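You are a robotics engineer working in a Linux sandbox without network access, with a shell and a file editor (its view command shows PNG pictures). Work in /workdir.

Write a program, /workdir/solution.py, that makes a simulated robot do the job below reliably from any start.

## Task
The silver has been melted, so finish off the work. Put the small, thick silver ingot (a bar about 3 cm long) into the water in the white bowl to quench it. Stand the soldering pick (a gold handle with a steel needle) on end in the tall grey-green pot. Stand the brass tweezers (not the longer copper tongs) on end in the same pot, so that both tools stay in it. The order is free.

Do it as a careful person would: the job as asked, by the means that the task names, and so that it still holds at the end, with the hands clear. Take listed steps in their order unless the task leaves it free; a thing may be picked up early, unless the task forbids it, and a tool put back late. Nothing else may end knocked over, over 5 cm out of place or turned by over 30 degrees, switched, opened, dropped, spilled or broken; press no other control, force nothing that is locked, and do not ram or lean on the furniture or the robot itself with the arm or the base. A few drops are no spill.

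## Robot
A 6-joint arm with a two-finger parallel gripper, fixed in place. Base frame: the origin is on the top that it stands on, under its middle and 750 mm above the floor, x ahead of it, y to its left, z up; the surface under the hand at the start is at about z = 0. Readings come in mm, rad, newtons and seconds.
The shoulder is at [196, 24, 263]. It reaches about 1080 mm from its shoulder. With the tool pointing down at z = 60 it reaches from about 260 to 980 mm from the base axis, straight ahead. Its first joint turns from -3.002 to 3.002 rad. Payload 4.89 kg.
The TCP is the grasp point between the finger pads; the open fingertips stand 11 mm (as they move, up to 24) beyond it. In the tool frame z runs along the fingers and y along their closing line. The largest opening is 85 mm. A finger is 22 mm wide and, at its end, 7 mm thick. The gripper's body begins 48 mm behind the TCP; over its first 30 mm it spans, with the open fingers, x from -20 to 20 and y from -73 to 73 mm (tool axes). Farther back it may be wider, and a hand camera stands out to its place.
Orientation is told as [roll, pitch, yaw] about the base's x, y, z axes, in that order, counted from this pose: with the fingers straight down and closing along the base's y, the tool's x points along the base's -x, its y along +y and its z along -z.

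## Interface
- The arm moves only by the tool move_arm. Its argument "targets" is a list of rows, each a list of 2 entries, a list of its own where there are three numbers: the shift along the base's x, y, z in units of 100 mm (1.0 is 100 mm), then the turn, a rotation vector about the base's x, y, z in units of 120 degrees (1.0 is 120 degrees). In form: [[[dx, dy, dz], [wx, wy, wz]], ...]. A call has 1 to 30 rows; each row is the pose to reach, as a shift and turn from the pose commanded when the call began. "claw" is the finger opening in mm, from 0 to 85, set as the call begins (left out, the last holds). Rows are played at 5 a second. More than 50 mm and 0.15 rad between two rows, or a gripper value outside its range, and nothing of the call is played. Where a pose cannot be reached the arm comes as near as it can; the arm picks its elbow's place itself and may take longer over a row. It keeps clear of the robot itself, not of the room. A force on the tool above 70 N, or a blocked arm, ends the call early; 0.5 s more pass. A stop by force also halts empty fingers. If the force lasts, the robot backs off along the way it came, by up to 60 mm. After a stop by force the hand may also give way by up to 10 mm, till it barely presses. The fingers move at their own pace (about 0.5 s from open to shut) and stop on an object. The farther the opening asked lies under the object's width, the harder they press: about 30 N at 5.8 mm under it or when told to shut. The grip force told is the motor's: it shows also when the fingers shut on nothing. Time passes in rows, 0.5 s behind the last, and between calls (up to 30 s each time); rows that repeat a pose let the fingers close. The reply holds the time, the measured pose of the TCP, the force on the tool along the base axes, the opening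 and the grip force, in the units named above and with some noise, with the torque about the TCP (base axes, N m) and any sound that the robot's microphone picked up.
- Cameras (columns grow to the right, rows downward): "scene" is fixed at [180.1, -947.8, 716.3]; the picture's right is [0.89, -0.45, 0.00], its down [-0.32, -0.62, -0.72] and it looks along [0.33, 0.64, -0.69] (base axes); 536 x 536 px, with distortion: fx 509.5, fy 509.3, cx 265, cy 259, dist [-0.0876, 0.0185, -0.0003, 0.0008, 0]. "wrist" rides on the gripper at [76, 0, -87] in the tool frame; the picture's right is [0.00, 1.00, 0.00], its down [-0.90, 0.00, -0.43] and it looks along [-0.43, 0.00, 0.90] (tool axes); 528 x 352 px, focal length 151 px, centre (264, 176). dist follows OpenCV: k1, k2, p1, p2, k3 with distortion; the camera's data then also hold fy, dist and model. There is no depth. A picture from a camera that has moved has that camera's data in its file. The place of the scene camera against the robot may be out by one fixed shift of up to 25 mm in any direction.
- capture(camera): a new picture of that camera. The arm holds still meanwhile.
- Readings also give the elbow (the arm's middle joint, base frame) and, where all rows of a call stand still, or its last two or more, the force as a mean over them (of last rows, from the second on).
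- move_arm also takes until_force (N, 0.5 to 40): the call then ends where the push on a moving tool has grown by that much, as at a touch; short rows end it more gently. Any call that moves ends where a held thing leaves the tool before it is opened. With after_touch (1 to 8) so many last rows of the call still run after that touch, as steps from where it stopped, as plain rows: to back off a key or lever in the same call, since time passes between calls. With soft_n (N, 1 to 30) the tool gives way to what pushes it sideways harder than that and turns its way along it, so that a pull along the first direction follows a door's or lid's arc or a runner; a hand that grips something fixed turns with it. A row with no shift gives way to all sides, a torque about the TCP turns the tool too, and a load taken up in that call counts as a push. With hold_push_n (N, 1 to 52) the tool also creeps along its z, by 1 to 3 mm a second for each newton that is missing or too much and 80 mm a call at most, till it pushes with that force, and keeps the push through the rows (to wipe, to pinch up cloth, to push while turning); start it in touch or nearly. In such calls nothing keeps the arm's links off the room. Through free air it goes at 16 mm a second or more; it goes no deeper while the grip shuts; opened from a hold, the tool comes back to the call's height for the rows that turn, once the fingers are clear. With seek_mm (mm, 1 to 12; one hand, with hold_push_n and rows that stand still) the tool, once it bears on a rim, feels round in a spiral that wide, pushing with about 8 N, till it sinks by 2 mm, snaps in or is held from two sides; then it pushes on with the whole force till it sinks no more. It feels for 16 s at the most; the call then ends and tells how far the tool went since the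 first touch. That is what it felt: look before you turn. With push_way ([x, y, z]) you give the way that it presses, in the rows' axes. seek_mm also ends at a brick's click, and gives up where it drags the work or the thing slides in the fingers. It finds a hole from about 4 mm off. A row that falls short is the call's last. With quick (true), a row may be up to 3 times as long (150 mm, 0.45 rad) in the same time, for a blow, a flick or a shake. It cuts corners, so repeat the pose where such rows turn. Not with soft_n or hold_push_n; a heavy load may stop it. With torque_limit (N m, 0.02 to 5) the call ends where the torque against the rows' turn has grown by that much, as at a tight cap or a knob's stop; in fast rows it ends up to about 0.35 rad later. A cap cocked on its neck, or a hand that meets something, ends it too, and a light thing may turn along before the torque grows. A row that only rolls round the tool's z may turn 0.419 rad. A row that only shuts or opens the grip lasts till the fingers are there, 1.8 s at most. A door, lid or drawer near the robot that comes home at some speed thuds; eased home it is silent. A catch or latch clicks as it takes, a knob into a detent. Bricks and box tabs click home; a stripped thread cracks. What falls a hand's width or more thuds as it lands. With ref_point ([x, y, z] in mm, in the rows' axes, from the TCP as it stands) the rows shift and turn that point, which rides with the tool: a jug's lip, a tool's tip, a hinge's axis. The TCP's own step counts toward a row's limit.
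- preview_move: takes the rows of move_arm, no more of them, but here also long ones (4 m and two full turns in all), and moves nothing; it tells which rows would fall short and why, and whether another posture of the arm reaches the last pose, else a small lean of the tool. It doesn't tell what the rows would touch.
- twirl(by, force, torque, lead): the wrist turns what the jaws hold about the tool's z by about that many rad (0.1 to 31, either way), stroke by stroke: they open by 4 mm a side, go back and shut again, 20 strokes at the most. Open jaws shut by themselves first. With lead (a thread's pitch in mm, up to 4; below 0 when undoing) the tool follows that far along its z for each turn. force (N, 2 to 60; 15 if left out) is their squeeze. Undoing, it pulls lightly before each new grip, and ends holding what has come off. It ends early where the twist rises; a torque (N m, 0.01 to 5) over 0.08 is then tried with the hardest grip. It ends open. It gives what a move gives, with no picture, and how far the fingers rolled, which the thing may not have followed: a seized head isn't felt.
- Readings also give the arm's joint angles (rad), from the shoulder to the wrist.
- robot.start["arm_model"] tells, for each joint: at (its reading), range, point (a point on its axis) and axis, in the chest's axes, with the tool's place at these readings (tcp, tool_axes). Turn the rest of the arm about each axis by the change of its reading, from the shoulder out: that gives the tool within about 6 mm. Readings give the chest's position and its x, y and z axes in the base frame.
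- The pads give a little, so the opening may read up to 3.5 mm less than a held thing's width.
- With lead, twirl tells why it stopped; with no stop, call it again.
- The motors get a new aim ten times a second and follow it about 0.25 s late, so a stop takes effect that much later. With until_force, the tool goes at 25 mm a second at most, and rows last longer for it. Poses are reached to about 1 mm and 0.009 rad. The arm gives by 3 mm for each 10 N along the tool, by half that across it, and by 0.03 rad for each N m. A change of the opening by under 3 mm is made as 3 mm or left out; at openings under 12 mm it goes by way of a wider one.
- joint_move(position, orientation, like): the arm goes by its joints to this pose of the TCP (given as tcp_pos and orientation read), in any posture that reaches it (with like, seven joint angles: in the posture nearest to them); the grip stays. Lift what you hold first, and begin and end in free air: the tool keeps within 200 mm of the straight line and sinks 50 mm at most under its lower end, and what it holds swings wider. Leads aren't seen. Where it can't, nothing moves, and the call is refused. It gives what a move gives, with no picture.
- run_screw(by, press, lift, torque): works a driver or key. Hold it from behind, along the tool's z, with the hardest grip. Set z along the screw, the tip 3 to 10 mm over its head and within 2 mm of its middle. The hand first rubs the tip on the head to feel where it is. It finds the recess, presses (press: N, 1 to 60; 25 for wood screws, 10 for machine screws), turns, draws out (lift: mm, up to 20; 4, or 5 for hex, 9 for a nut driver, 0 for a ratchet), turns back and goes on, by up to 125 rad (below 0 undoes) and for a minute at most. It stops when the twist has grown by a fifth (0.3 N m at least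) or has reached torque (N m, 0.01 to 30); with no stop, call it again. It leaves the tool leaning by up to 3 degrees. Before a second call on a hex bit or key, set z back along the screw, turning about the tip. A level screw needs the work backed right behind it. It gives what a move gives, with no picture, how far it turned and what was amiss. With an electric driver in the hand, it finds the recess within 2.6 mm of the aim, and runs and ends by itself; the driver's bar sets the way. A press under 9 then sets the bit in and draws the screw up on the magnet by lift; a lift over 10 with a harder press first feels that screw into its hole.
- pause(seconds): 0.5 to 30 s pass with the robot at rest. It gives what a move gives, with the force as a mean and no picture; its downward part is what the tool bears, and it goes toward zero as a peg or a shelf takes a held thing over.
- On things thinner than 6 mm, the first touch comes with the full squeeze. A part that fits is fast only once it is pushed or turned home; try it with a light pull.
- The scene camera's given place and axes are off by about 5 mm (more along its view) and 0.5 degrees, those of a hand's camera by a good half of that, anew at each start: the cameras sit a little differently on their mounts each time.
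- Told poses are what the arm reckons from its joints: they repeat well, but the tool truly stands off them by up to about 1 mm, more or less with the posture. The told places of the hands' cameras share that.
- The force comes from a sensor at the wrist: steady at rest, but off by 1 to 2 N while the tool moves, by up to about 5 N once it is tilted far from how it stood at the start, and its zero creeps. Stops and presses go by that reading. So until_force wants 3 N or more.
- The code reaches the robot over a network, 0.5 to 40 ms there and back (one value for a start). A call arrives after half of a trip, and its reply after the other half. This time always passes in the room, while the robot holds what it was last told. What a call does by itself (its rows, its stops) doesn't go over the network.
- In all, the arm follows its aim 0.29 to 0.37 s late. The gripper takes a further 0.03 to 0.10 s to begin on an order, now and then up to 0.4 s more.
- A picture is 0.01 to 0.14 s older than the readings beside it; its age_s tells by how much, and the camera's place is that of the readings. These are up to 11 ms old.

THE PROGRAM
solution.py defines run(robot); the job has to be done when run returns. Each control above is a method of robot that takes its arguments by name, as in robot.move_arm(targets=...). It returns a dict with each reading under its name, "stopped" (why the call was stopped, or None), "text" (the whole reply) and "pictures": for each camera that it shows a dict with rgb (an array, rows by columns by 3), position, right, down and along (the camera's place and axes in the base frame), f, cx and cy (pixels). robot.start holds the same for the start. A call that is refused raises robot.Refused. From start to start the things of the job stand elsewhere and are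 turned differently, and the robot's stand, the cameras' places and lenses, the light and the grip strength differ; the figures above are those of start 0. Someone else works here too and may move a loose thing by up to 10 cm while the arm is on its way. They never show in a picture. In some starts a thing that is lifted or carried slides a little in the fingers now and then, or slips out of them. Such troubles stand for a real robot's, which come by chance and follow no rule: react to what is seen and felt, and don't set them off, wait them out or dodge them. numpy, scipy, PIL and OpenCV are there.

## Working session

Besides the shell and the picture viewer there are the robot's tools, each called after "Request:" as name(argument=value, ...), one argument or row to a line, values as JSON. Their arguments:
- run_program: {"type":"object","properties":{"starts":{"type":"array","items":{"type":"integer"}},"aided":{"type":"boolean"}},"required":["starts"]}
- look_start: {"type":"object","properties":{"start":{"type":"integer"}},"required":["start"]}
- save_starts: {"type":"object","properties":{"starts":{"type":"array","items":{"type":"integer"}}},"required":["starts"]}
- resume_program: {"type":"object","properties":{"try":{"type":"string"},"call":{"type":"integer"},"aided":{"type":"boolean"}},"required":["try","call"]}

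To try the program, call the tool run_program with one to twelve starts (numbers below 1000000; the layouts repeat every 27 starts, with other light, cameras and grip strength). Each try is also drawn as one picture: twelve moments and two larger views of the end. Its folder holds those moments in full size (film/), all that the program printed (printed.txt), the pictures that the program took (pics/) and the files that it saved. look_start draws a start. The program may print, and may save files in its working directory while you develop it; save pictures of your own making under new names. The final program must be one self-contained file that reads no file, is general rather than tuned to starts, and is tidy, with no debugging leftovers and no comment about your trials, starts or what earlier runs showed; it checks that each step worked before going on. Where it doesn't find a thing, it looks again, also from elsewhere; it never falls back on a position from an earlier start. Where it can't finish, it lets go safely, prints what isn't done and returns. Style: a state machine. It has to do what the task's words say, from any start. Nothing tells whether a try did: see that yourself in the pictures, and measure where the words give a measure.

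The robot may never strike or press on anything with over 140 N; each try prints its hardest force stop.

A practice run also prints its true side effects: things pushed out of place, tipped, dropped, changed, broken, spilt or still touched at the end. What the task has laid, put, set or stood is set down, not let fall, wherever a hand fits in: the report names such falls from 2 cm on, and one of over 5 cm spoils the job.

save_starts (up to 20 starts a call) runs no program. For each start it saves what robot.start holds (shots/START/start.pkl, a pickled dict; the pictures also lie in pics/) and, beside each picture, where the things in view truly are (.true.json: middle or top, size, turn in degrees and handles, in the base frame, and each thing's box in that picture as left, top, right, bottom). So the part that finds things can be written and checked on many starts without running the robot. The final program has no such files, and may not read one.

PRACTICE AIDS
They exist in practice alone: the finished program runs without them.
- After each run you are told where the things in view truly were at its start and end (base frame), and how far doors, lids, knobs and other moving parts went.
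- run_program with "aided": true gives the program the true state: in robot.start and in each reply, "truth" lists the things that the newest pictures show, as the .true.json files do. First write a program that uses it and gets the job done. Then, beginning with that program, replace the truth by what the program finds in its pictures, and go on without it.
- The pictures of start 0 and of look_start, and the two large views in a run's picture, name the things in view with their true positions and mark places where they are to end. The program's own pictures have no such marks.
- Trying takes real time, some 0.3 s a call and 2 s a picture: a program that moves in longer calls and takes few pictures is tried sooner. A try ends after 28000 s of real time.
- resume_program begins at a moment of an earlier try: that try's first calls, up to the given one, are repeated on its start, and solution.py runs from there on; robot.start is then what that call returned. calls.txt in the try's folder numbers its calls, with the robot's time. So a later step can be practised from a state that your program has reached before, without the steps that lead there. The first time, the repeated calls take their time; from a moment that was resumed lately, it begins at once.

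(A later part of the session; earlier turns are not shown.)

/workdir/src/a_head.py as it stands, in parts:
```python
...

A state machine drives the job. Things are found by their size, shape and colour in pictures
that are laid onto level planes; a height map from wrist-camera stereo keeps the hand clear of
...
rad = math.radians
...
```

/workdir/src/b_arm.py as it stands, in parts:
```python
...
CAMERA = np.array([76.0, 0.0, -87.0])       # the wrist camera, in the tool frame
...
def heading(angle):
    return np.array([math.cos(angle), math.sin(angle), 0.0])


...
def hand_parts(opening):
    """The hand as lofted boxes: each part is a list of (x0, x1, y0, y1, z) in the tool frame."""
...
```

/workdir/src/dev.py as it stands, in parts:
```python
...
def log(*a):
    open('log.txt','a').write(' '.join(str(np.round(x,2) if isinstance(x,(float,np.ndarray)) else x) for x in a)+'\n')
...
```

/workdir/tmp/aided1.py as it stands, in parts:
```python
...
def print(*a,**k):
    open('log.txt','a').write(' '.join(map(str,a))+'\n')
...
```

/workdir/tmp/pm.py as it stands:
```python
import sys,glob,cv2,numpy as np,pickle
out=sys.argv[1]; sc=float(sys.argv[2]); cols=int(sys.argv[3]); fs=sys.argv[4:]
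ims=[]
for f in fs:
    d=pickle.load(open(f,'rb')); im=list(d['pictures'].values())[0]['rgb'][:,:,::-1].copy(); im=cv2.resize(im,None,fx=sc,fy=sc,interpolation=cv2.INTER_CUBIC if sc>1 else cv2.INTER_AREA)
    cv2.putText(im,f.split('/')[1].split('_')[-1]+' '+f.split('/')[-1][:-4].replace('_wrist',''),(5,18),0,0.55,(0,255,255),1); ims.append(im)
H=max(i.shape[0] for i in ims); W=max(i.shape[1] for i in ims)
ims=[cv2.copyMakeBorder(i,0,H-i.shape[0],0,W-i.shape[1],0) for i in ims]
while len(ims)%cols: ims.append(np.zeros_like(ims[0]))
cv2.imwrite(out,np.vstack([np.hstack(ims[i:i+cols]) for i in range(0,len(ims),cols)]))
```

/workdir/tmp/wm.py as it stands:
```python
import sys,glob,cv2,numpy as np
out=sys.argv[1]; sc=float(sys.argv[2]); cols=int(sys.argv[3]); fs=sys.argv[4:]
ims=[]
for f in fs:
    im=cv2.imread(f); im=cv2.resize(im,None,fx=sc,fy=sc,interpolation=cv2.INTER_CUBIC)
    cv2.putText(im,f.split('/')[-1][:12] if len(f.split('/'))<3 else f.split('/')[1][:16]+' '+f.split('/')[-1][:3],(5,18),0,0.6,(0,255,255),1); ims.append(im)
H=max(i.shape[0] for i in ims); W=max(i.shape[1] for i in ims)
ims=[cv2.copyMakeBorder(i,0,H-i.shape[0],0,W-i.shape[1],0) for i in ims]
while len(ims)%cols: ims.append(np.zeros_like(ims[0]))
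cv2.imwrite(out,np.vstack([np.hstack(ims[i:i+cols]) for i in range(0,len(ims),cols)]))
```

```bash
cd /workdir; ls runs/007_start17; python tmp/pm.py tmp/a.png 1 3 runs/007_start17/c00* runs/007_start17/c03* runs/007_start17/c04* runs/007_start17/c07* runs/007_start17/c09* runs/007_start17/c12* && echo ok; cat runs/007_start17/log.txt | cut -c1-300
```

```text
c00_wrist_high0.pkl
c01_wrist_high1.pkl
c02_wrist_high2.pkl
c03_scene_high.pkl
c04_wrist_si0.pkl
c05_wrist_si1.pkl
c06_wrist_si2.pkl
c07_wrist_ipre0.pkl
c08_wrist_ipre1.pkl
c09_wrist_st0.pkl
c10_wrist_st1.pkl
c11_wrist_st2.pkl
c12_wrist_pre_tweezers.pkl
c13_wrist_pre_tweezers.pkl
c14_wrist_pre_pick.pkl
c15_wrist_pre_pick.pkl
c16_wrist_sp0.pkl
c17_wrist_sp1.pkl
c18_wrist_sp2.pkl
c19_wrist_dropped.pkl
c20_wrist_dropped.pkl
c21_wrist_dropped.pkl
c22_wrist_high0.pkl
c23_wrist_high1.pkl
c24_wrist_high2.pkl
c25_scene_high.pkl
c26_wrist_si0.pkl
c27_wrist_si1.pkl
c28_wrist_si2.pkl
c29_wrist_ipre0.pkl
c30_wrist_ipre1.pkl
c31_wrist_st0.pkl
c32_wrist_st1.pkl
c33_wrist_st2.pkl
c34_wrist_pre_tweezers.pkl
c35_wrist_pre_tweezers.pkl
c36_wrist_pre_pick.pkl
c37_wrist_pre_pick.pkl
c38_wrist_sp0.pkl
c39_wrist_sp1.pkl
c40_wrist_sp2.pkl
calls.txt
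film
film.png
log.txt
pics
printed.txt
solution.py
ok
silver ingot 13.9
[ 357.24 -568.42] {'name': 'silver ingot', 'centre': [364.0, -562.0, 6.0], 'size': [30.0, 14.0, 12.0], 'yaw': -132.0, 'tilt': 0, 'foot_top_z': [0.0, 12.0]}
soldering pick 7.7
[ 295.86 -582.77] {'name': 'soldering pick', 'centre': [291.0, -563.0, 4.0], 'size': [166.0, 8.0, 8.0], 'yaw': 124.0, 'tilt': 67, 'foot_top_z': [-1.0, 9.0]}
brass tweezers 2.4
short t: 82.1
tcp_pos: [257.5, -538.8, 121.9]
orientation: [0.0, 0.002, 2.355]
ft_force: [0.2, -0.4, -0.4]
moment: [0.05, 0.04, -0.02]
opening: 0.0
gripper_force: 23.8
joint angles: [-1.456, 0.45, 0.0, 1.923, 2.375, 1.569, 2.473]
elbow: [88.1, -182.9, 646.0]
joints allow a turn about the tool's z of: [0.524, -5.411]
chest position: [0.0, 0.3, 262.8]
chest axes: [[1.0, 0.0, 0.0], [0.0, 1.0, 0.0], [0.0, 0.0, 1.0]]
stopped in row 3: the held thing left the tool; the commanded pose is now the measured one
[ 478.26 -497.  ] {'name': 'brass tweezers', 'centre': [232.0, -507.0, 5.0], 'size': [134.0, 6.0, 10.0], 'yaw': 132.0, 'tilt': 90, 'foot_top_z': [0.0, 11.0]}
```

View /workdir/tmp/a.png

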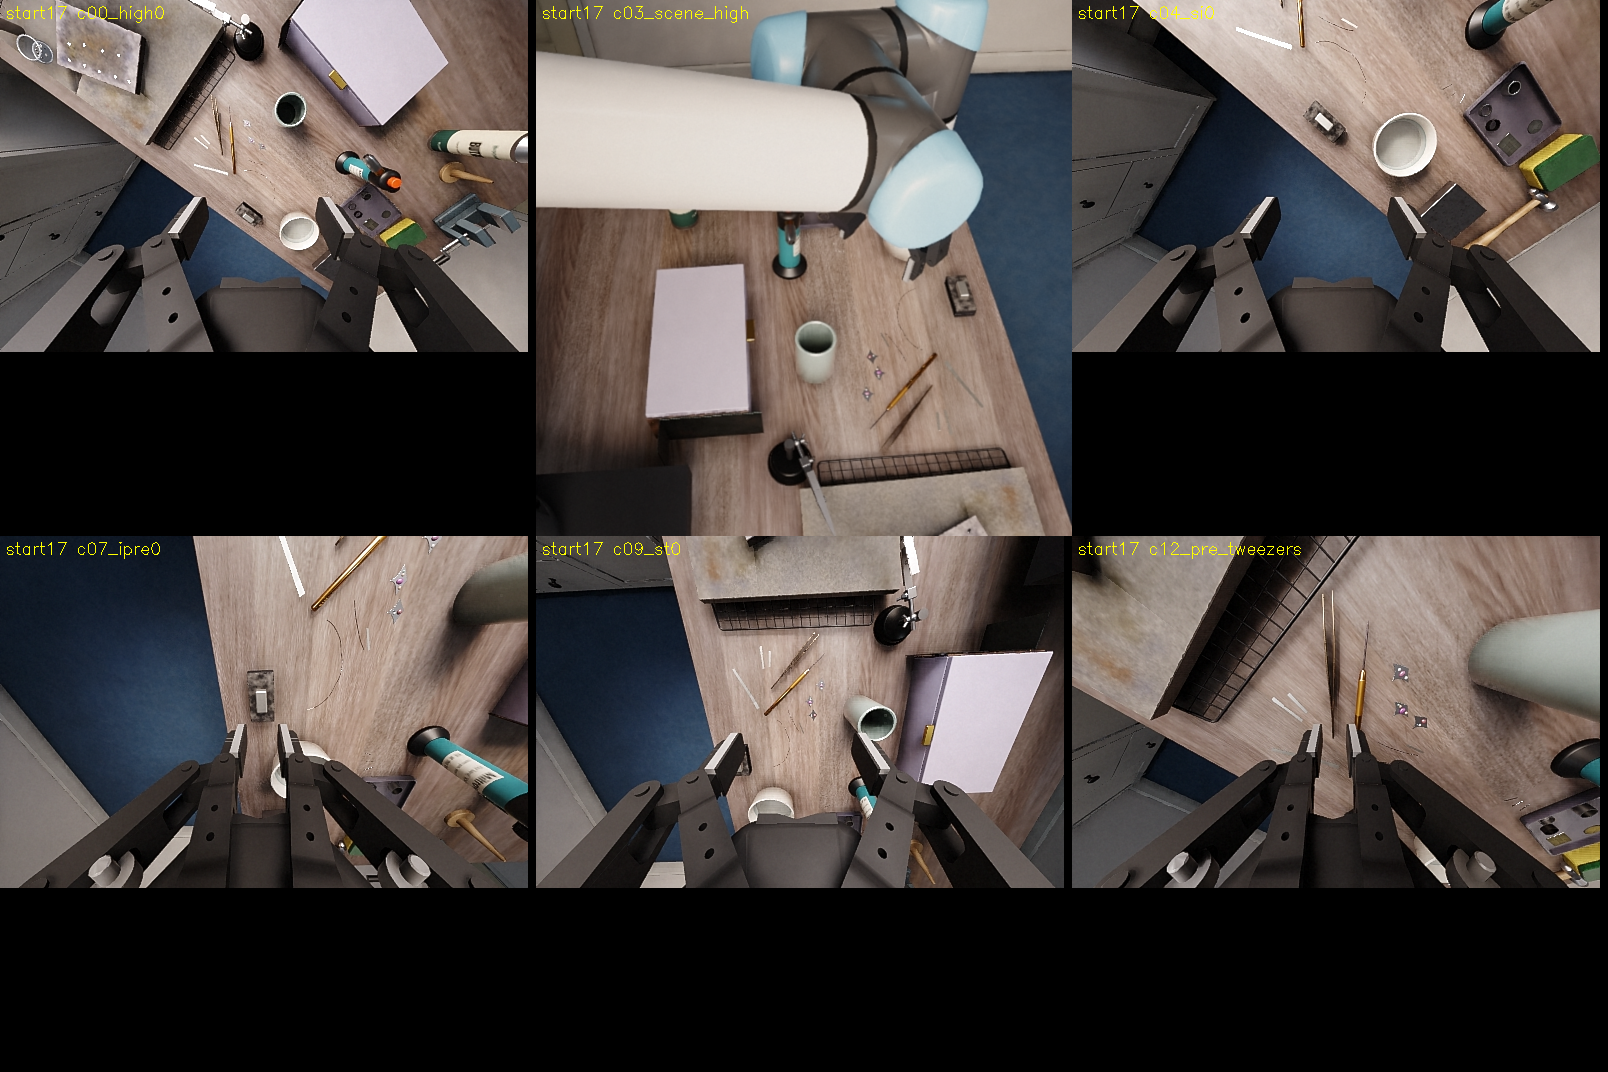

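```bash
cd /workdir; cat > src/c_view.py <<'EOF'


# ---------------------------------------------------------------- pictures

@dataclass(frozen=True)
class Grid:
    """A level raster round a middle: its columns run along heading(yaw), its rows to the left of it."""
    middle: np.ndarray
    yaw: float
    length: float
    width: float
    pitch: float

    @property
    def shape(self):
        return 2 * int(self.width / self.pitch / 2) + 1, 2 * int(self.length / self.pitch / 2) + 1

    def place(self, row, column, z=0.0):
        along = (np.asarray(column) - self.shape[1] // 2) * self.pitch
        across = (np.asarray(row) - self.shape[0] // 2) * self.pitch
        cos, sin = math.cos(self.yaw), math.sin(self.yaw)
        x, y = self.middle[0] + along * cos - across * sin, self.middle[1] + along * sin + across * cos
        return np.stack([x, y, np.zeros_like(x) + z], axis=-1)

    def places(self, z=0.0):
        return self.place(*np.indices(self.shape), z)

    def index(self, places):
        """Row and column (not rounded) of places."""
        x, y = places[..., 0] - self.middle[0], places[..., 1] - self.middle[1]
        cos, sin = math.cos(self.yaw), math.sin(self.yaw)
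        return ((y * cos - x * sin) / self.pitch + self.shape[0] // 2,
                (x * cos + y * sin) / self.pitch + self.shape[1] // 2)


class View:
    """One picture with its camera. What the hand covers of a wrist picture is masked out."""

    def __init__(self, picture, opening=None):
        self.rgb = np.asarray(picture["rgb"], np.float32)
        self.eye = np.array(picture["position"], float)
        self.axes = np.array([picture["right"], picture["down"], picture["along"]], float).T
        self.focal = np.array([picture["f"], picture.get("fy", picture["f"])], float)
        self.centre = np.array([picture["cx"], picture["cy"]], float)
        self.dist = picture.get("dist")
        self.clear = np.ones(self.rgb.shape[:2], np.uint8)
        if opening is not None:
            self.mask_hand(opening)

    def mask_hand(self, opening):
        axes = np.array([[0.0, -0.903, -0.43], [1.0, 0.0, 0.0], [0.0, -0.43, 0.903]])
        for part in hand_parts(opening):
            for near, far in zip(part, part[1:]):
                corners = np.array([(x, y, z) for x0, x1, y0, y1, z in (near, far)
                                    for x in (x0, x1) for y in (y0, y1)])
                seen = (corners - CAMERA) @ axes
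                pixels = self.centre + self.focal * seen[:, :2] / np.maximum(seen[:, 2:], 5.0)
                cv2.fillConvexPoly(self.clear, cv2.convexHull(pixels.round().astype(np.int32)), 0)
        self.clear = cv2.erode(self.clear, np.ones((7, 7), np.uint8))

    def pixels(self, places):
        seen = (np.asarray(places, float) - self.eye) @ self.axes
        ahead = seen[..., 2:] > 0.2 * np.linalg.norm(seen, axis=-1, keepdims=True)
        flat = seen[..., :2] / np.where(ahead, seen[..., 2:], 1.0)
        if self.dist is not None:
            k1, k2, p1, p2, k3 = self.dist
            x, y = flat[..., 0], flat[..., 1]
            r = np.minimum(x * x + y * y, 1.0)
            gain = 1 + r * (k1 + r * (k2 + r * k3))
            flat = np.stack([x * gain + 2 * p1 * x * y + p2 * (r + 2 * x * x),
                             y * gain + 2 * p2 * x * y + p1 * (r + 2 * y * y)], axis=-1)
        return np.where(ahead, self.centre + self.focal * flat, -10.0).astype(np.float32)

    def sample(self, places):
        """The colours at a two-dimensional array of places, and which of them the picture shows."""
        pixels = self.pixels(places)
        colours = cv2.remap(self.rgb, pixels, None, cv2.INTER_CUBIC, borderMode=cv2.BORDER_REPLICATE)
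        return np.clip(colours, 0, 255), cv2.remap(self.clear, pixels, None, cv2.INTER_NEAREST) > 0

    def slide(self, places, z):
        """Where the lines of sight through places cross the height z."""
        rays = np.asarray(places, float) - self.eye
        return self.eye + rays * ((z - self.eye[2]) / rays[..., 2])[..., None]
EOF
cat > tmp/lib.py <<'EOF'
import glob,pickle,sys,os,time
src=''.join(open(f).read() for f in sorted(glob.glob('/workdir/src/[a-z]_*.py')))
exec(compile(src,'src','exec'),globals())
def load(f):
    d=pickle.load(open(f,'rb')); cam=list(d['pictures'])[0]
    v=View(d['pictures'][cam],d['opening'] if cam=='wrist' else None); v.rep=d; v.name=f
    v.truth=dict(d.get('known',{})); v.truth.update({t['name']:t for t in d.get('truth',[])}); v.seen={t['name'] for t in d.get('truth',[])}
    return v
def u8(a,lo,hi): return np.clip((a-lo)/(hi-lo)*255,0,255).astype(np.uint8)
def grey(a,lo,hi): return cv2.cvtColor(u8(a,lo,hi),cv2.COLOR_GRAY2BGR)
def heat(a,lo,hi):
    im=cv2.applyColorMap(u8(np.nan_to_num(a,nan=lo),lo,hi),cv2.COLORMAP_TURBO); im[~np.isfinite(a)]=0; return im
def bgr(c): return np.ascontiguousarray(np.clip(c,0,255).astype(np.uint8)[...,::-1])
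def montage(ims,cols,out='/workdir/tmp/a.png',sc=1):
    ims=[cv2.resize(i,None,fx=sc,fy=sc,interpolation=cv2.INTER_NEAREST if sc>1 else cv2.INTER_AREA) for i in ims]
    H=max(i.shape[0] for i in ims)+2; W=max(i.shape[1] for i in ims)+2
    ims=[cv2.copyMakeBorder(i,0,H-i.shape[0],0,W-i.shape[1],0) for i in ims]
    while len(ims)%cols: ims.append(np.zeros_like(ims[0]))
    cv2.imwrite(out,np.vstack([np.hstack(ims[i:i+cols]) for i in range(0,len(ims),cols)])); print('written')
def label(im,t): cv2.putText(im,t,(3,12),0,0.42,(0,255,255),1); return im
EOF
cat > tmp/st1.py <<'EOF'
exec(open('/workdir/tmp/lib.py').read())
def pair(a,b,grid):
    base=b.eye-a.eye; B=np.hypot(*base[:2]); H=a.eye[2]
    g=Grid(a.eye,math.atan2(base[1],base[0]),grid.length+200,grid.width,grid.pitch)
    P=g.places(0); ca,ma=a.sample(P); cb,mb=b.sample(P)
    lo=-int(B/g.pitch*0.8); n=16*math.ceil((B*200/(H-200)/g.pitch-lo)/16)
    m=cv2.StereoSGBM_create(lo,n,5,P1=8*3*25,P2=32*3*25,disp12MaxDiff=1,preFilterCap=31,uniquenessRatio=8,speckleWindowSize=30,speckleRange=1,mode=cv2.STEREO_SGBM_MODE_HH)
    f=lambda c:(255*(c/255)**0.6).astype(np.uint8)
    d=m.compute(f(ca),f(cb))/16.0
    r,c=np.indices(d.shape); ok=(d>=lo)&ma&mb[r,np.clip((c-d).round().astype(int),0,d.shape[1]-1)]
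    s=d*g.pitch; z=np.where(ok,H*s/(B+s),np.nan)
    r,c=g.index(grid.places()); return cv2.remap(z.astype(np.float32),c.astype(np.float32),r.astype(np.float32),cv2.INTER_NEAREST,borderValue=np.nan)
ims=[]
for pre in sys.argv[1:]:
    run,n=pre.split(':'); a,b,c=[load(glob.glob(f'runs/{run}/c{int(n)+k:02d}*')[0]) for k in range(3)]
    g=Grid(a.eye,0,760,760,2.0); t=time.time()
    z1=pair(a,b,g); z2=pair(a,c,g); print(time.time()-t)
    col,m=a.sample(g.places())
    z=np.where(abs(z1-z2)<12,(z1+z2)/2,np.nan)
    ims+=[bgr(col*m[...,None])[::-1],heat(z1,-20,180)[::-1],heat(z2,-20,180)[::-1],heat(z,-20,180)[::-1]]
montage(ims,4)
EOF
python tmp/st1.py 007_start17:0 007_start17:9 007_start18:16
```

```text
0.2770121097564697
0.2908201217651367
0.2882513999938965
written
```

View /workdir/tmp/a.png

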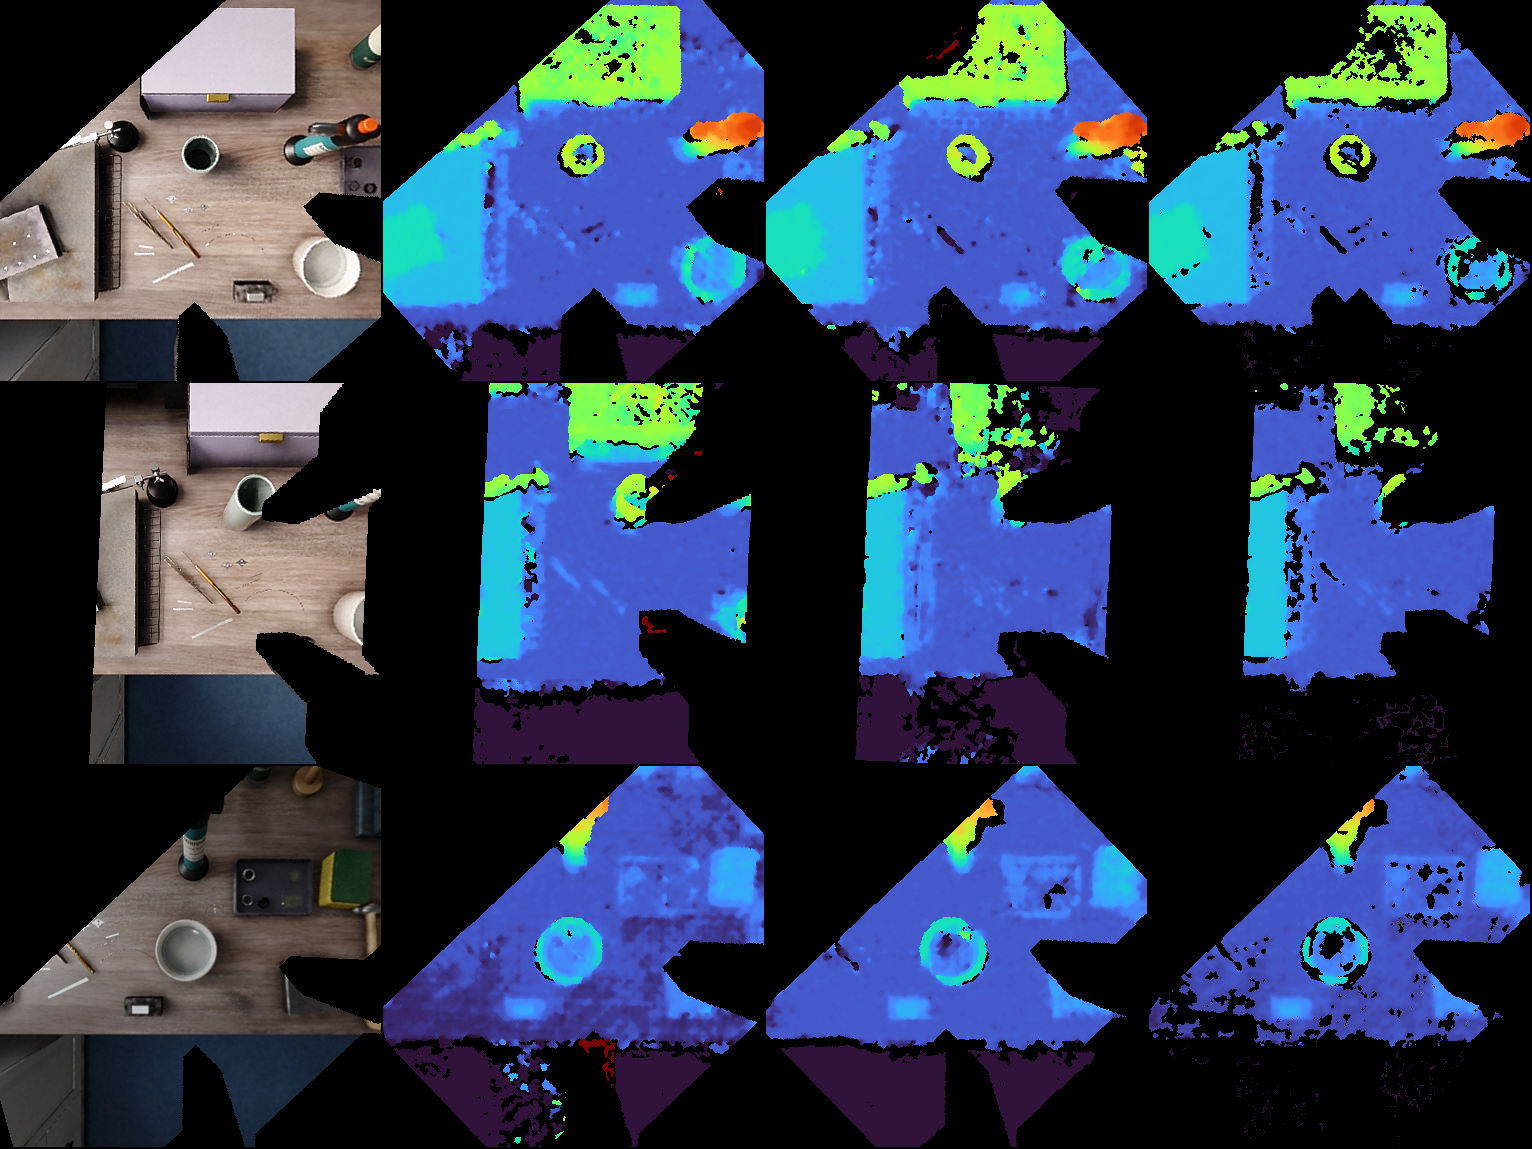

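```bash
cd /workdir; cat > tmp/t3.py <<'EOF'
exec(open('/workdir/tmp/lib.py').read())
for run,n in (('007_start18',16),('007_start17',0),('007_start17',9)):
    for k in range(3):
        v=load(glob.glob(f'runs/{run}/c{n+k:02d}*')[0]); p=v.rep['pictures']['wrist']
        print(run,p.get('age_s'),v.eye.round(1),v.rep['tool_p'], (v.rep['tool_R'].T@(v.eye-v.rep['tool_p'])).round(1), (v.rep['tool_R'].T@v.axes).round(3).ravel())
import json
for s in range(0,27):
    d=pickle.load(open(f'shots/{s}/start.pkl','rb')); c=d['pictures']['scene']; a=np.array(c['along']); p=np.array(c['position'])
    T={t['name']:t for f in glob.glob(f'shots/{s}/**/*scene*.true.json',recursive=True) for t in (lambda j:j if isinstance(j,list) else j['things'])(json.load(open(f)))}
    print(s,(p-a*p[2]/a[2]).round()[:2],T['silver ingot']['centre'][:2],np.round(d['tcp_pos']),end=' | ' if s%2==0 else '\n')
EOF
python tmp/t3.py
cat > tmp/t4.py <<'EOF'
exec(open('/workdir/tmp/lib.py').read())
ims=[]
name=sys.argv[1]
for f in sys.argv[2:]:
    v=load(f)
    if name not in v.seen: continue
    t=v.truth[name]
    if t['centre'][2]>10: continue
    g=Grid(np.array(t['centre']),rad(t['yaw']),200,50,0.65); c,m=v.sample(g.places(5))
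    L=np.log(c+8); Y=(L[...,0]+L[...,1])/2-L[...,2]; Y-=np.median(Y)
    ims.append(label(np.vstack([bgr(c*m[...,None]*140/np.median(c)),grey(Y,-.15,.45)]),f.split('/')[1][4:]+' '+f.split('/')[2][:3]))
montage(ims,5)
EOF
python tmp/t4.py 'brass tweezers' $(for r in runs/00[456]*; do ls $r/*near* | head -1; done) runs/007*/*st0*
```

```text
007_start18 0.077 [ 569.9 -544.4  300.7] [ 612.9 -591.2  203.8] [ 76.5   0.6 -87.1] [-0.001 -0.903 -0.43   1.    -0.001  0.001 -0.001 -0.43   0.903]
007_start18 0.101 [ 602.6 -513.4  300.7] [ 645.7 -560.1  203.7] [ 76.5   0.4 -87.2] [-0.001 -0.903 -0.43   1.    -0.001  0.    -0.    -0.43   0.903]
007_start18 0.102 [ 538.4 -511.8  300.1] [ 582.  -559.1  203. ] [ 77.1   0.7 -87.3] [-0.001 -0.903 -0.429  1.    -0.001  0.    -0.    -0.429  0.903]
007_start17 0.053 [ 304.  -441.9  380.5] [ 346.  -489.3  283.1] [ 76.3   0.5 -87.6] [ 0.002 -0.902 -0.431  1.     0.002  0.     0.    -0.431  0.902]
007_start17 0.025 [ 338.5 -411.6  380.2] [ 380.2 -459.7  283.2] [ 76.4   0.8 -87.3] [ 0.002 -0.903 -0.43   1.     0.002  0.     0.001 -0.43   0.903]
007_start17 0.031 [ 273.9 -408.3  379.7] [ 316.  -455.9  282.9] [ 76.2   0.5 -87.2] [-0.    -0.902 -0.431  1.    -0.     0.    -0.    -0.431  0.902]
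007_start17 0.031 [ 228.3 -501.8  300. ] [ 291.5 -504.9  203.1] [ 75.8   0.1 -87.4] [ 0.001 -0.903 -0.43   1.     0.001 -0.     0.001 -0.431  0.903]
007_start17 0.05 [ 228.9 -456.8  299.6] [ 292.  -460.   202.9] [ 75.7   0.1 -87.2] [ 0.001 -0.902 -0.431  1.     0.001  0.002 -0.001 -0.431  0.902]
007_start17 0.048 [ 181.6 -499.9  300.2] [ 244.8 -503.2  203.2] [ 75.9   0.3 -87.5] [ 0.001 -0.902 -0.431  1.     0.001  0.     0.    -0.431  0.902]
0 [ 517. -288.] [530.0, -640.0] [ 269. -410.  400.] | 1 [ 358. -448.] [480.0, -640.0] [ 587. -248.  303.]
2 [ 136. -434.] [430.0, -640.0] [ 122. -451.  346.] | 3 [ 412. -241.] [480.0, -640.0] [ 398. -295.  382.]
4 [ 529. -327.] [530.0, -640.0] [ 288. -347.  315.] | 5 [ 529. -392.] [480.0, -640.0] [ 542. -154.  330.]
6 [ 294. -626.] [480.0, -640.0] [ 418. -433.  345.] | 7 [ 396. -219.] [480.0, -640.0] [  41. -453.  345.]
8 [ 229. -408.] [480.0, -640.0] [ 227. -542.  310.] | 9 [ 308. -307.] [480.0, -640.0] [  39. -642.  343.]
10 [ 459. -207.] [430.0, -640.0] [ 302. -343.  370.] | 11 [ 316. -260.] [480.0, -640.0] [  42. -471.  395.]
12 [ 321. -635.] [480.0, -640.0] [ 107. -447.  303.] | 13 [ 588. -309.] [530.0, -640.0] [ 461. -153.  330.]
14 [ 175. -419.] [530.0, -640.0] [ -16. -608.  385.] | 15 [ 149. -461.] [430.0, -640.0] [-101. -769.  297.]
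16 [ 260. -344.] [480.0, -640.0] [   7. -511.  341.] | 17 [ 543. -394.] [430.0, -640.0] [ 559. -125.  337.]
18 [ 220. -434.] [480.0, -640.0] [ 152. -582.  367.] | 19 [ 439. -290.] [580.0, -640.0] [524. -19. 300.]
20 [ 456. -219.] [430.0, -640.0] [ 458. -245.  302.] | 21 [ 280. -444.] [480.0, -640.0] [ 191. -507.  354.]
22 [ 337. -315.] [480.0, -640.0] [  94. -581.  369.] | 23 [ 361. -300.] [480.0, -640.0] [ 496. -110.  342.]
24 [ 223. -586.] [480.0, -640.0] [ 446. -423.  400.] | 25 [ 482. -238.] [480.0, -640.0] [ 436. -158.  368.]
26 [ 419. -214.] [480.0, -640.0] [ 495. -378.  394.] | writtenls: cannot access 'runs/004_start0/*near*': No such file or directory
```

View /workdir/tmp/a.png

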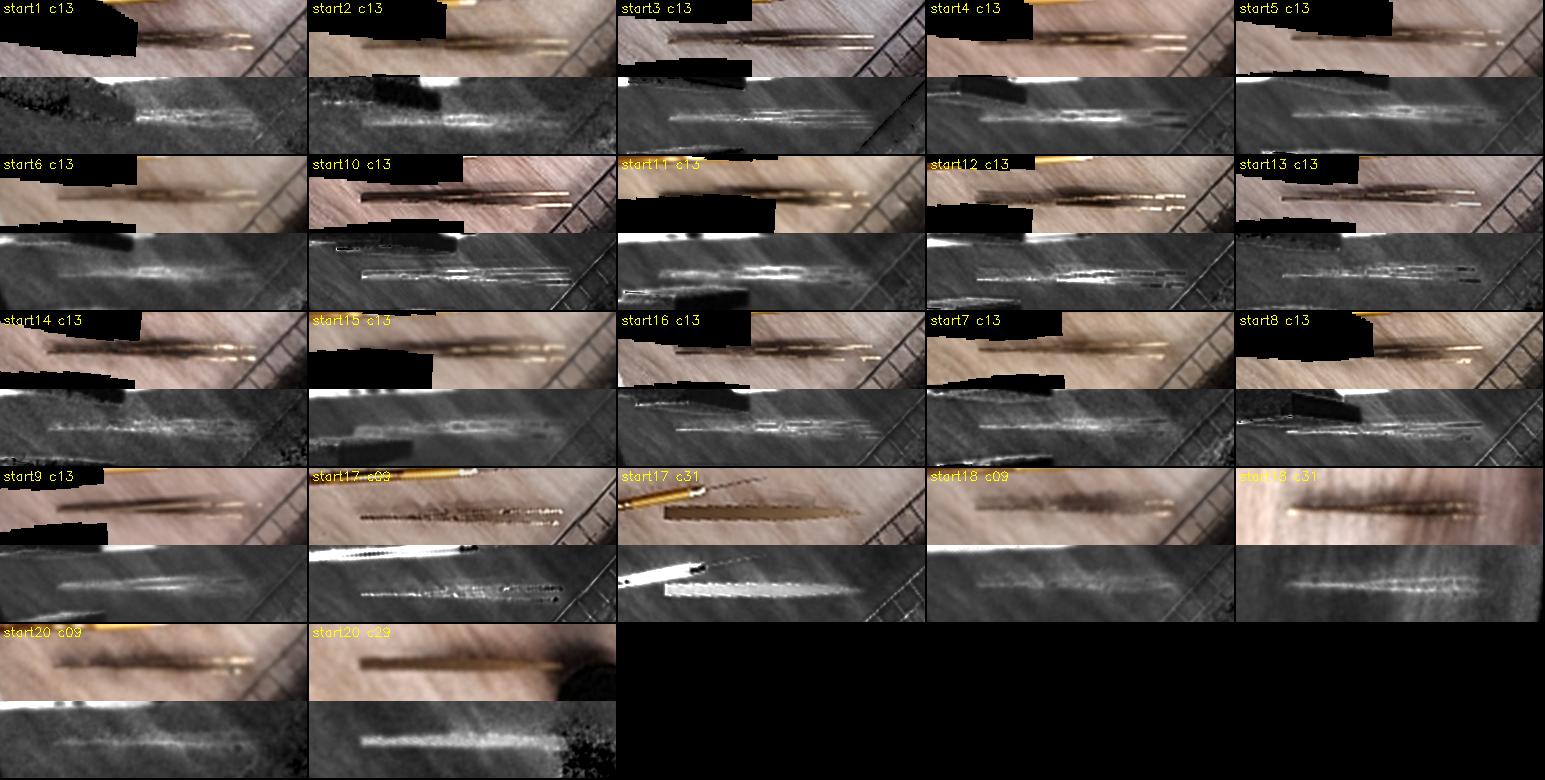

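```bash
cd /workdir; python tmp/t4.py 'brass tweezers' $(for r in runs/00[56]*; do ls $r/*_pre.pkl | head -1; done) runs/007*/*pre_tw* runs/007_start17/c{00,01,02,22,23,14,15}*; cp tmp/a.png tmp/b.png; python tmp/t4.py 'soldering pick' $(for r in runs/006*; do ls $r/*_pre.pkl | tail -1; done) runs/007*/*pre_pick* runs/007*/*st0*  runs/007*/*high0*
```

```text
written
written
```

View /workdir/tmp/b.png

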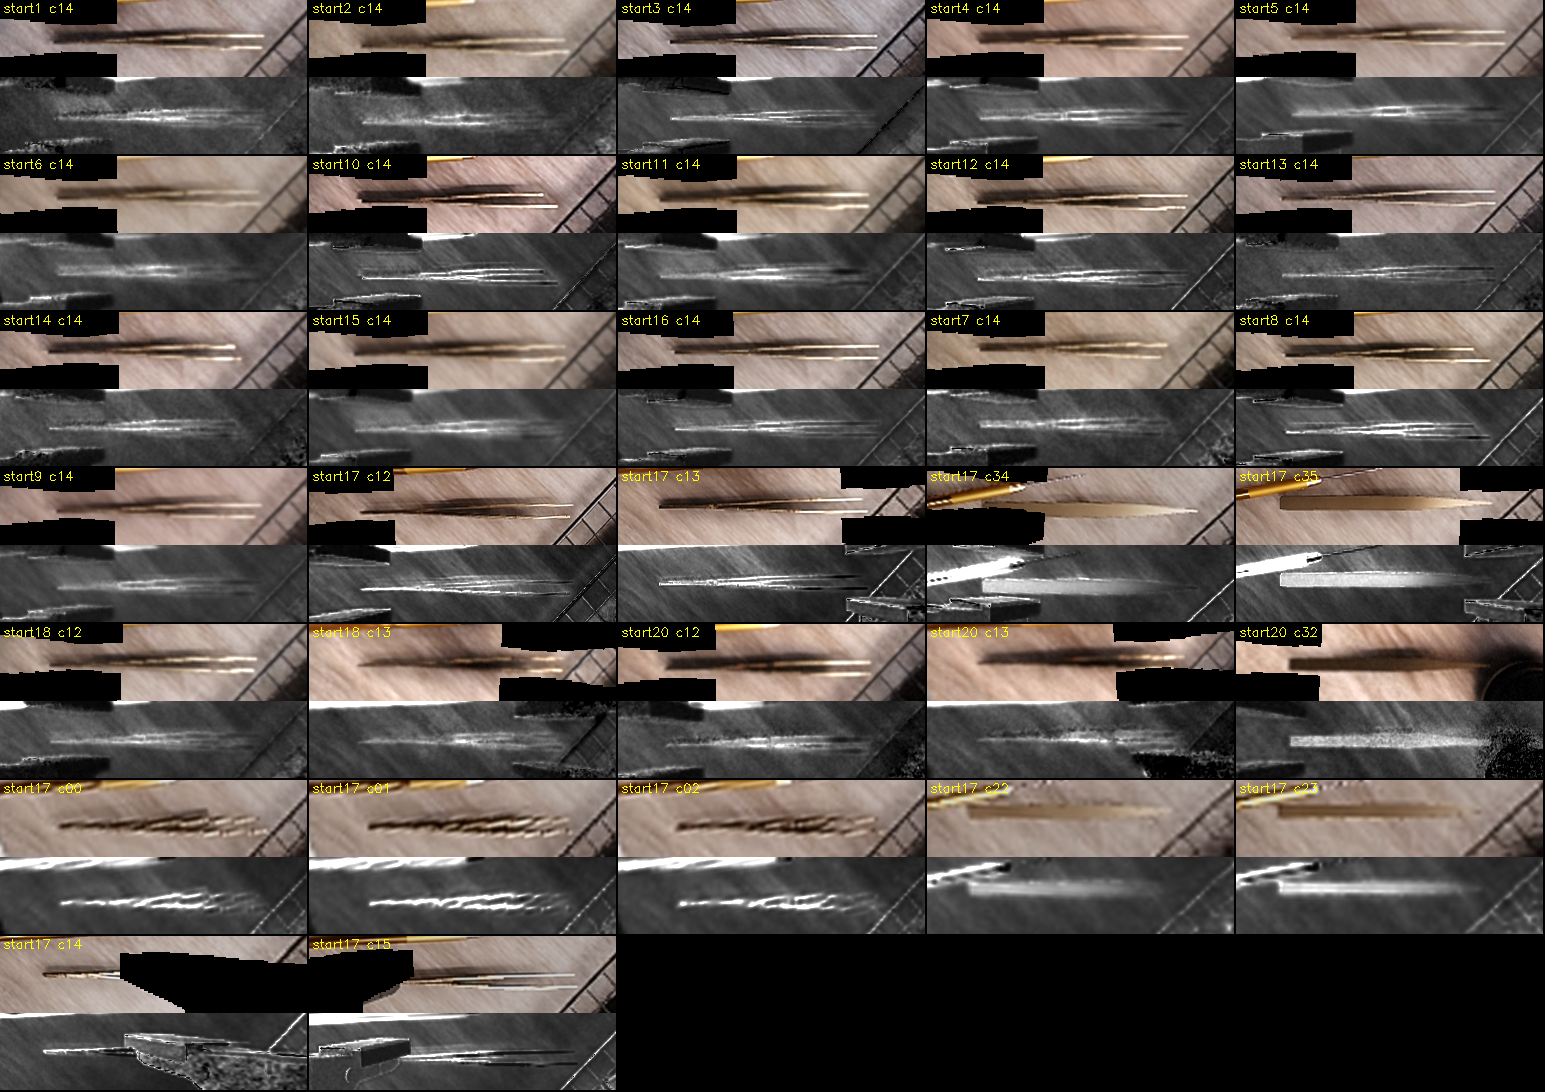

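View /workdir/tmp/a.png

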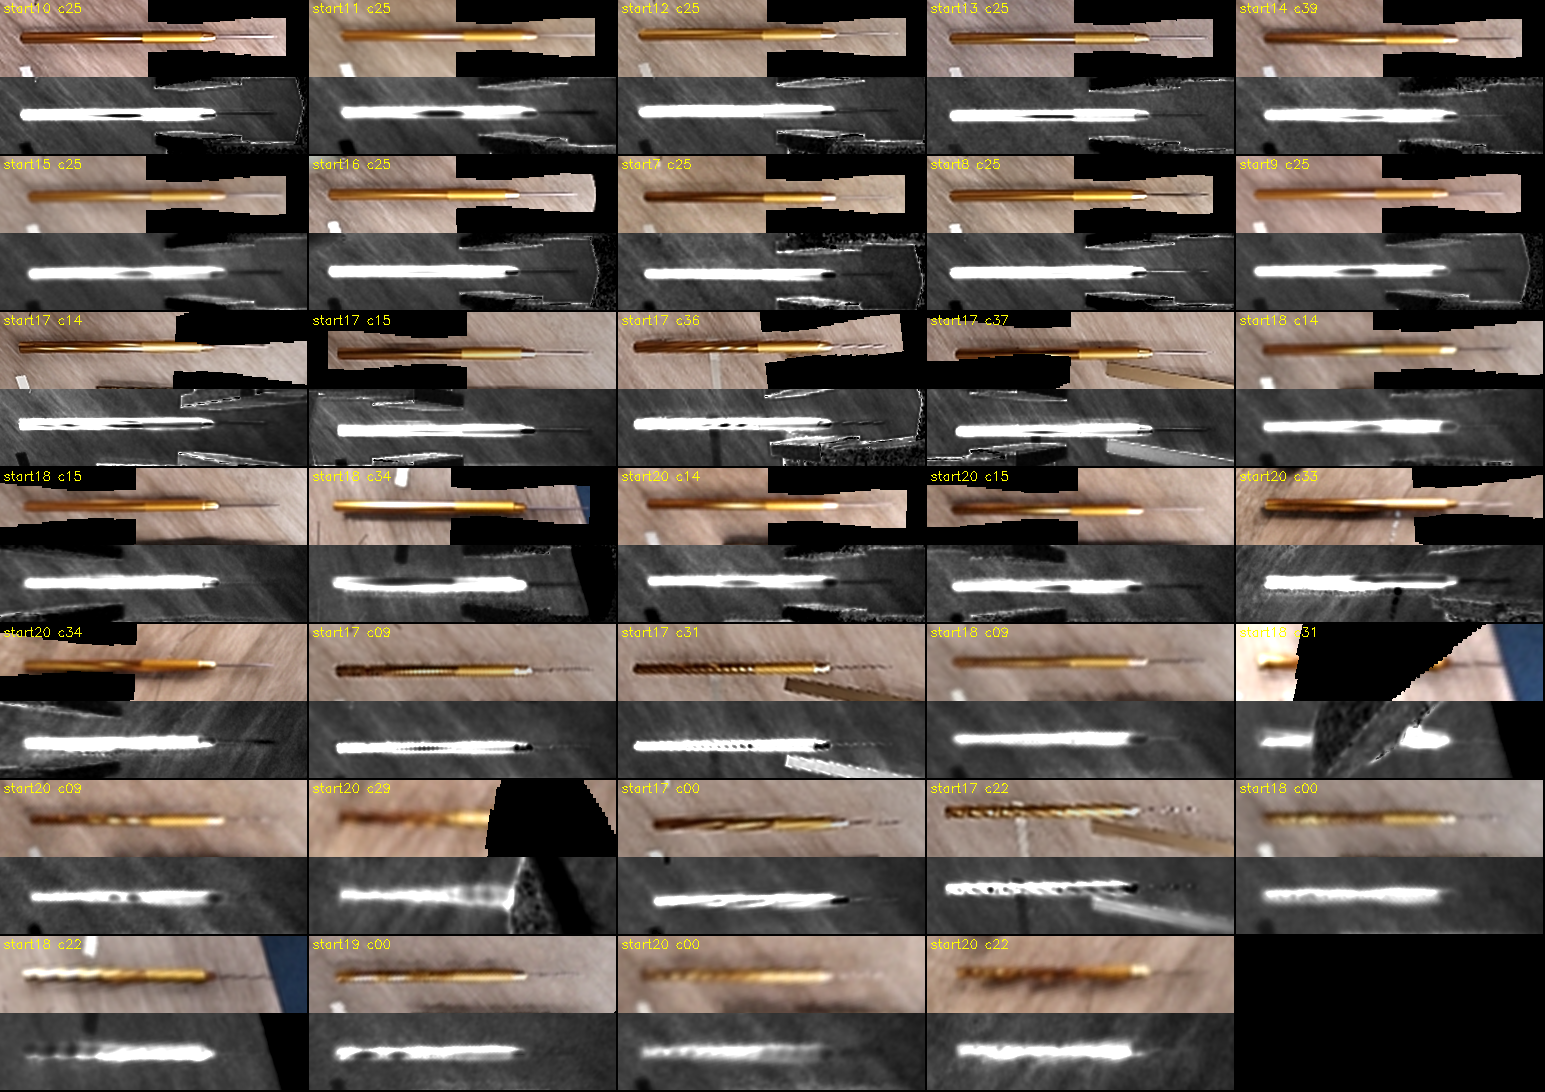

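```bash
cd /workdir; python tmp/wm.py tmp/a.png 0.95 3 $(for s in 2 6 9 14 15 24; do ls shots/$s/pics/*scene.png 2>/dev/null || ls shots/$s/*scene*.png; done) && echo ok; python - <<'EOF'
import json,glob
T={}
for s in (1,6,9,24,7,8):
    for f in glob.glob(f'shots/{s}/**/*.true.json',recursive=True):
        j=json.load(open(f)); j=j if isinstance(j,list) else j['things']
        for t in j: T.setdefault(t['name'],t)
for n,t in T.items(): print(n,t.get('centre'),t.get('size'),t.get('foot_top_z'))
EOF
```

```text
ok
silver ingot [480.0, -640.0, 26.0] [30.0, 14.0, 12.0] [20.0, 32.0]
quench bowl [653.0, -627.0, 23.0] [104.0, 101.0, 46.0] [0.0, 46.0]
soldering pick [323.0, -516.0, 4.0] [166.0, 8.0, 8.0] [0.0, 8.0]
brush pot [493.0, -474.0, 43.0] [58.0, 58.0, 85.0] [0.0, 85.0]
brass tweezers [279.0, -510.0, 5.0] [134.0, 6.0, 10.0] [0.0, 10.0]
torch igniter button [575.0, -365.0, 147.0] None None
torch gas knob [600.0, -365.0, 125.0] None None
butane blowtorch [559.0, -365.0, 72.0] [93.0, 62.0, 143.0] [0.0, 143.0]
butane can [700.0, -180.0, 83.0] [52.0, 52.0, 166.0] [0.0, 166.0]
lilac case lid [403.0, -222.0, 72.0] None None
lilac case [403.0, -222.0, 34.0] [249.0, 136.0, 68.0] [0.0, 68.0]
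wide silver ring [680.0, -390.0, 10.0] [21.0, 21.0, 12.0] [4.0, 16.0]
ring cone [800.0, -200.0, 39.0] [56.0, 56.0, 78.0] [0.0, 78.0]
narrow silver ring [680.0, -435.0, 7.0] [20.0, 20.0, 5.0] [4.0, 9.0]
felt tray [730.0, -410.0, 6.0] [150.0, 110.0, 12.0] [0.0, 12.0]
blackened silver ring [712.0, -440.0, 8.0] [20.0, 20.0, 7.0] [4.0, 11.0]
third hand swivel [229.0, -340.0, 68.0] None None
silver star plate [385.0, -480.0, 0.0] [27.0, 21.0, 1.0] [0.0, 1.0]
third hand arm [199.0, -360.0, 69.0] None None
third hand jaw [161.0, -370.0, 76.0] None None
brass tweezers arm [273.0, -511.0, 5.0] None None
steel stake [-85.0, -612.0, 55.0] [18.0, 18.0, 50.0] [30.0, 80.0]
clear pot [-43.0, -618.0, 39.0] [38.0, 37.0, 19.0] [30.0, 49.0]
soldering block [44.0, -542.0, 36.0] [140.0, 100.0, 13.0] [30.0, 43.0]
soldering board [35.0, -499.0, 22.0] [300.0, 300.0, 16.0] [14.0, 30.0]
wire rack [23.0, -507.0, 7.0] [406.0, 265.0, 14.0] [0.0, 14.0]
long silver offcut [269.0, -570.0, 0.0] [39.0, 4.0, 0.0] [0.0, 0.0]
copper tongs [-239.0, -555.0, 6.0] [210.0, 17.0, 12.0] [0.0, 12.0]
flux dish [0.0, -270.0, 10.0] [74.0, 72.0, 21.0] [0.0, 21.0]
third hand stand [228.0, -340.0, 31.0] [62.0, 62.0, 62.0] [0.0, 62.0]
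```

View /workdir/tmp/a.png

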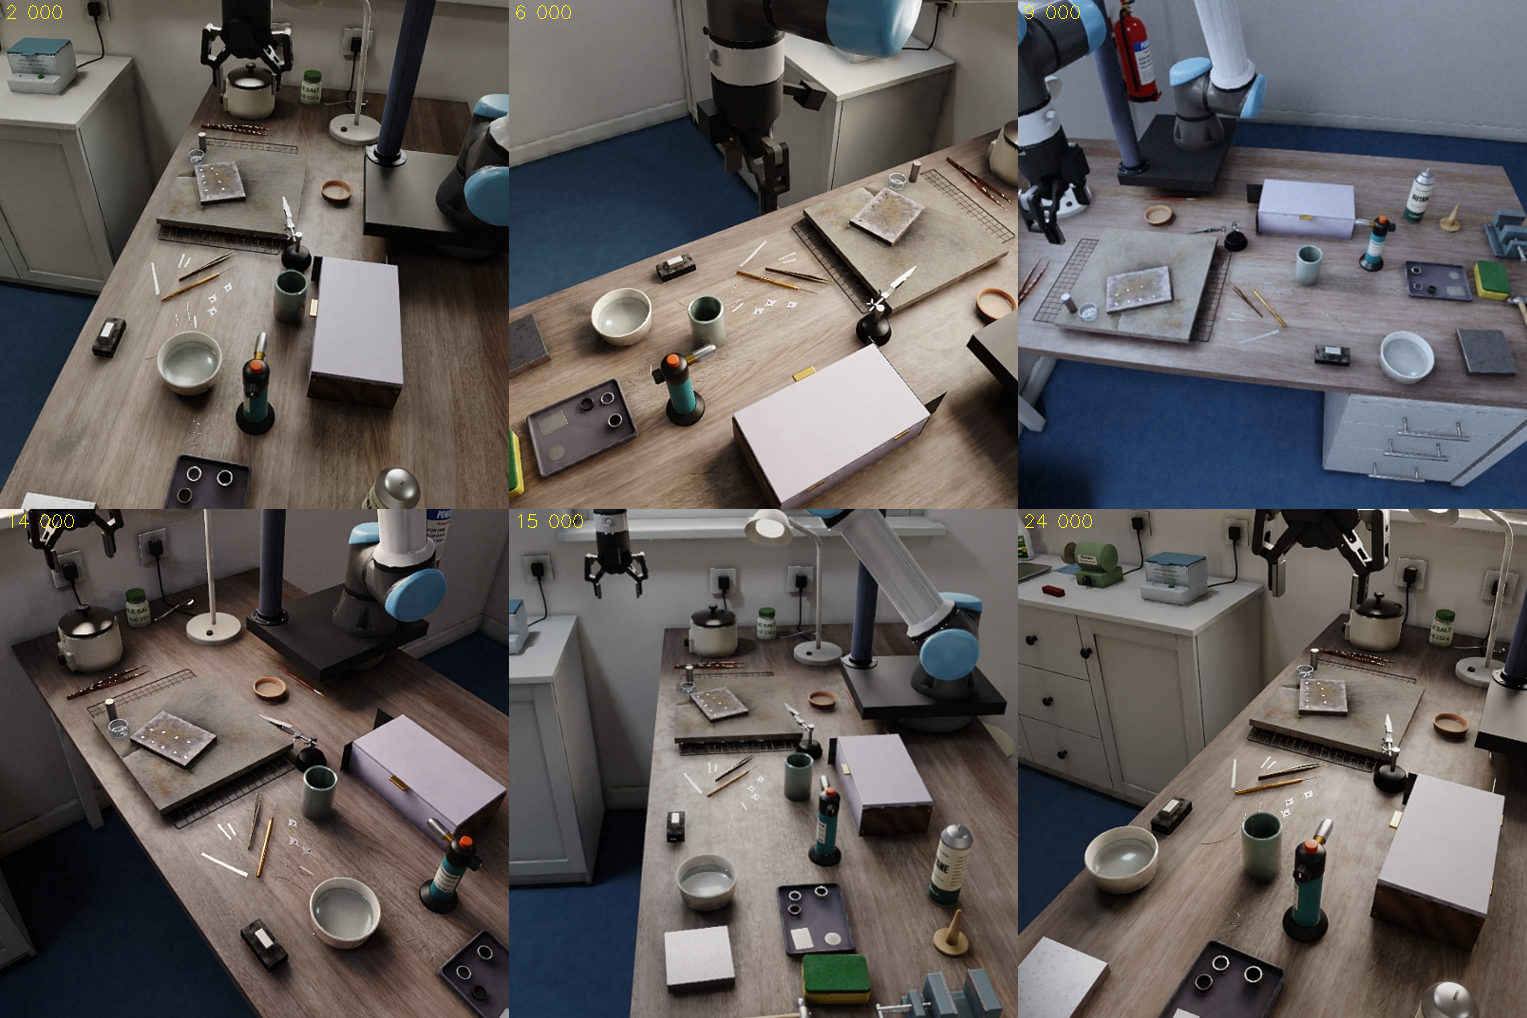

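```bash
cd /workdir; cat > tmp/t5.py <<'EOF'
exec(open('/workdir/tmp/lib.py').read())
ims=[]
name=sys.argv[1]; S=float(sys.argv[2]); res=S/120
for f in sys.argv[3:]:
    v=load(f)
    if name not in v.seen: continue
    t=v.truth[name]
    g=Grid(np.array(t['centre']),rad(t.get('yaw',0)),S,S*(0.7 if 'ingot' in name else 1),res); c,m=v.sample(g.places(t['foot_top_z'][1]))
    L=np.log(c+8); Y=L[...,0]-(L[...,2] if 'pot' not in name else L[...,1]); Y-=np.median(Y)
    ims.append(label(np.vstack([bgr(c*m[...,None]),grey(-Y,-.15,.45 if 'pot' not in name else .35)]),f.split('/')[1][9:]+' '+f.split('/')[2][10:-4]))
montage(ims,13)
EOF
python tmp/t5.py 'silver ingot' 90 runs/00[56]*/*_ing.pkl runs/006*/*_ipre.pkl  runs/007*/*si0* runs/007*/*ipre0* runs/007*/*high0* runs/007*/*scene* runs/006*/*_bowl.pkl runs/006*/*_idone.pkl
```

```text
written
```

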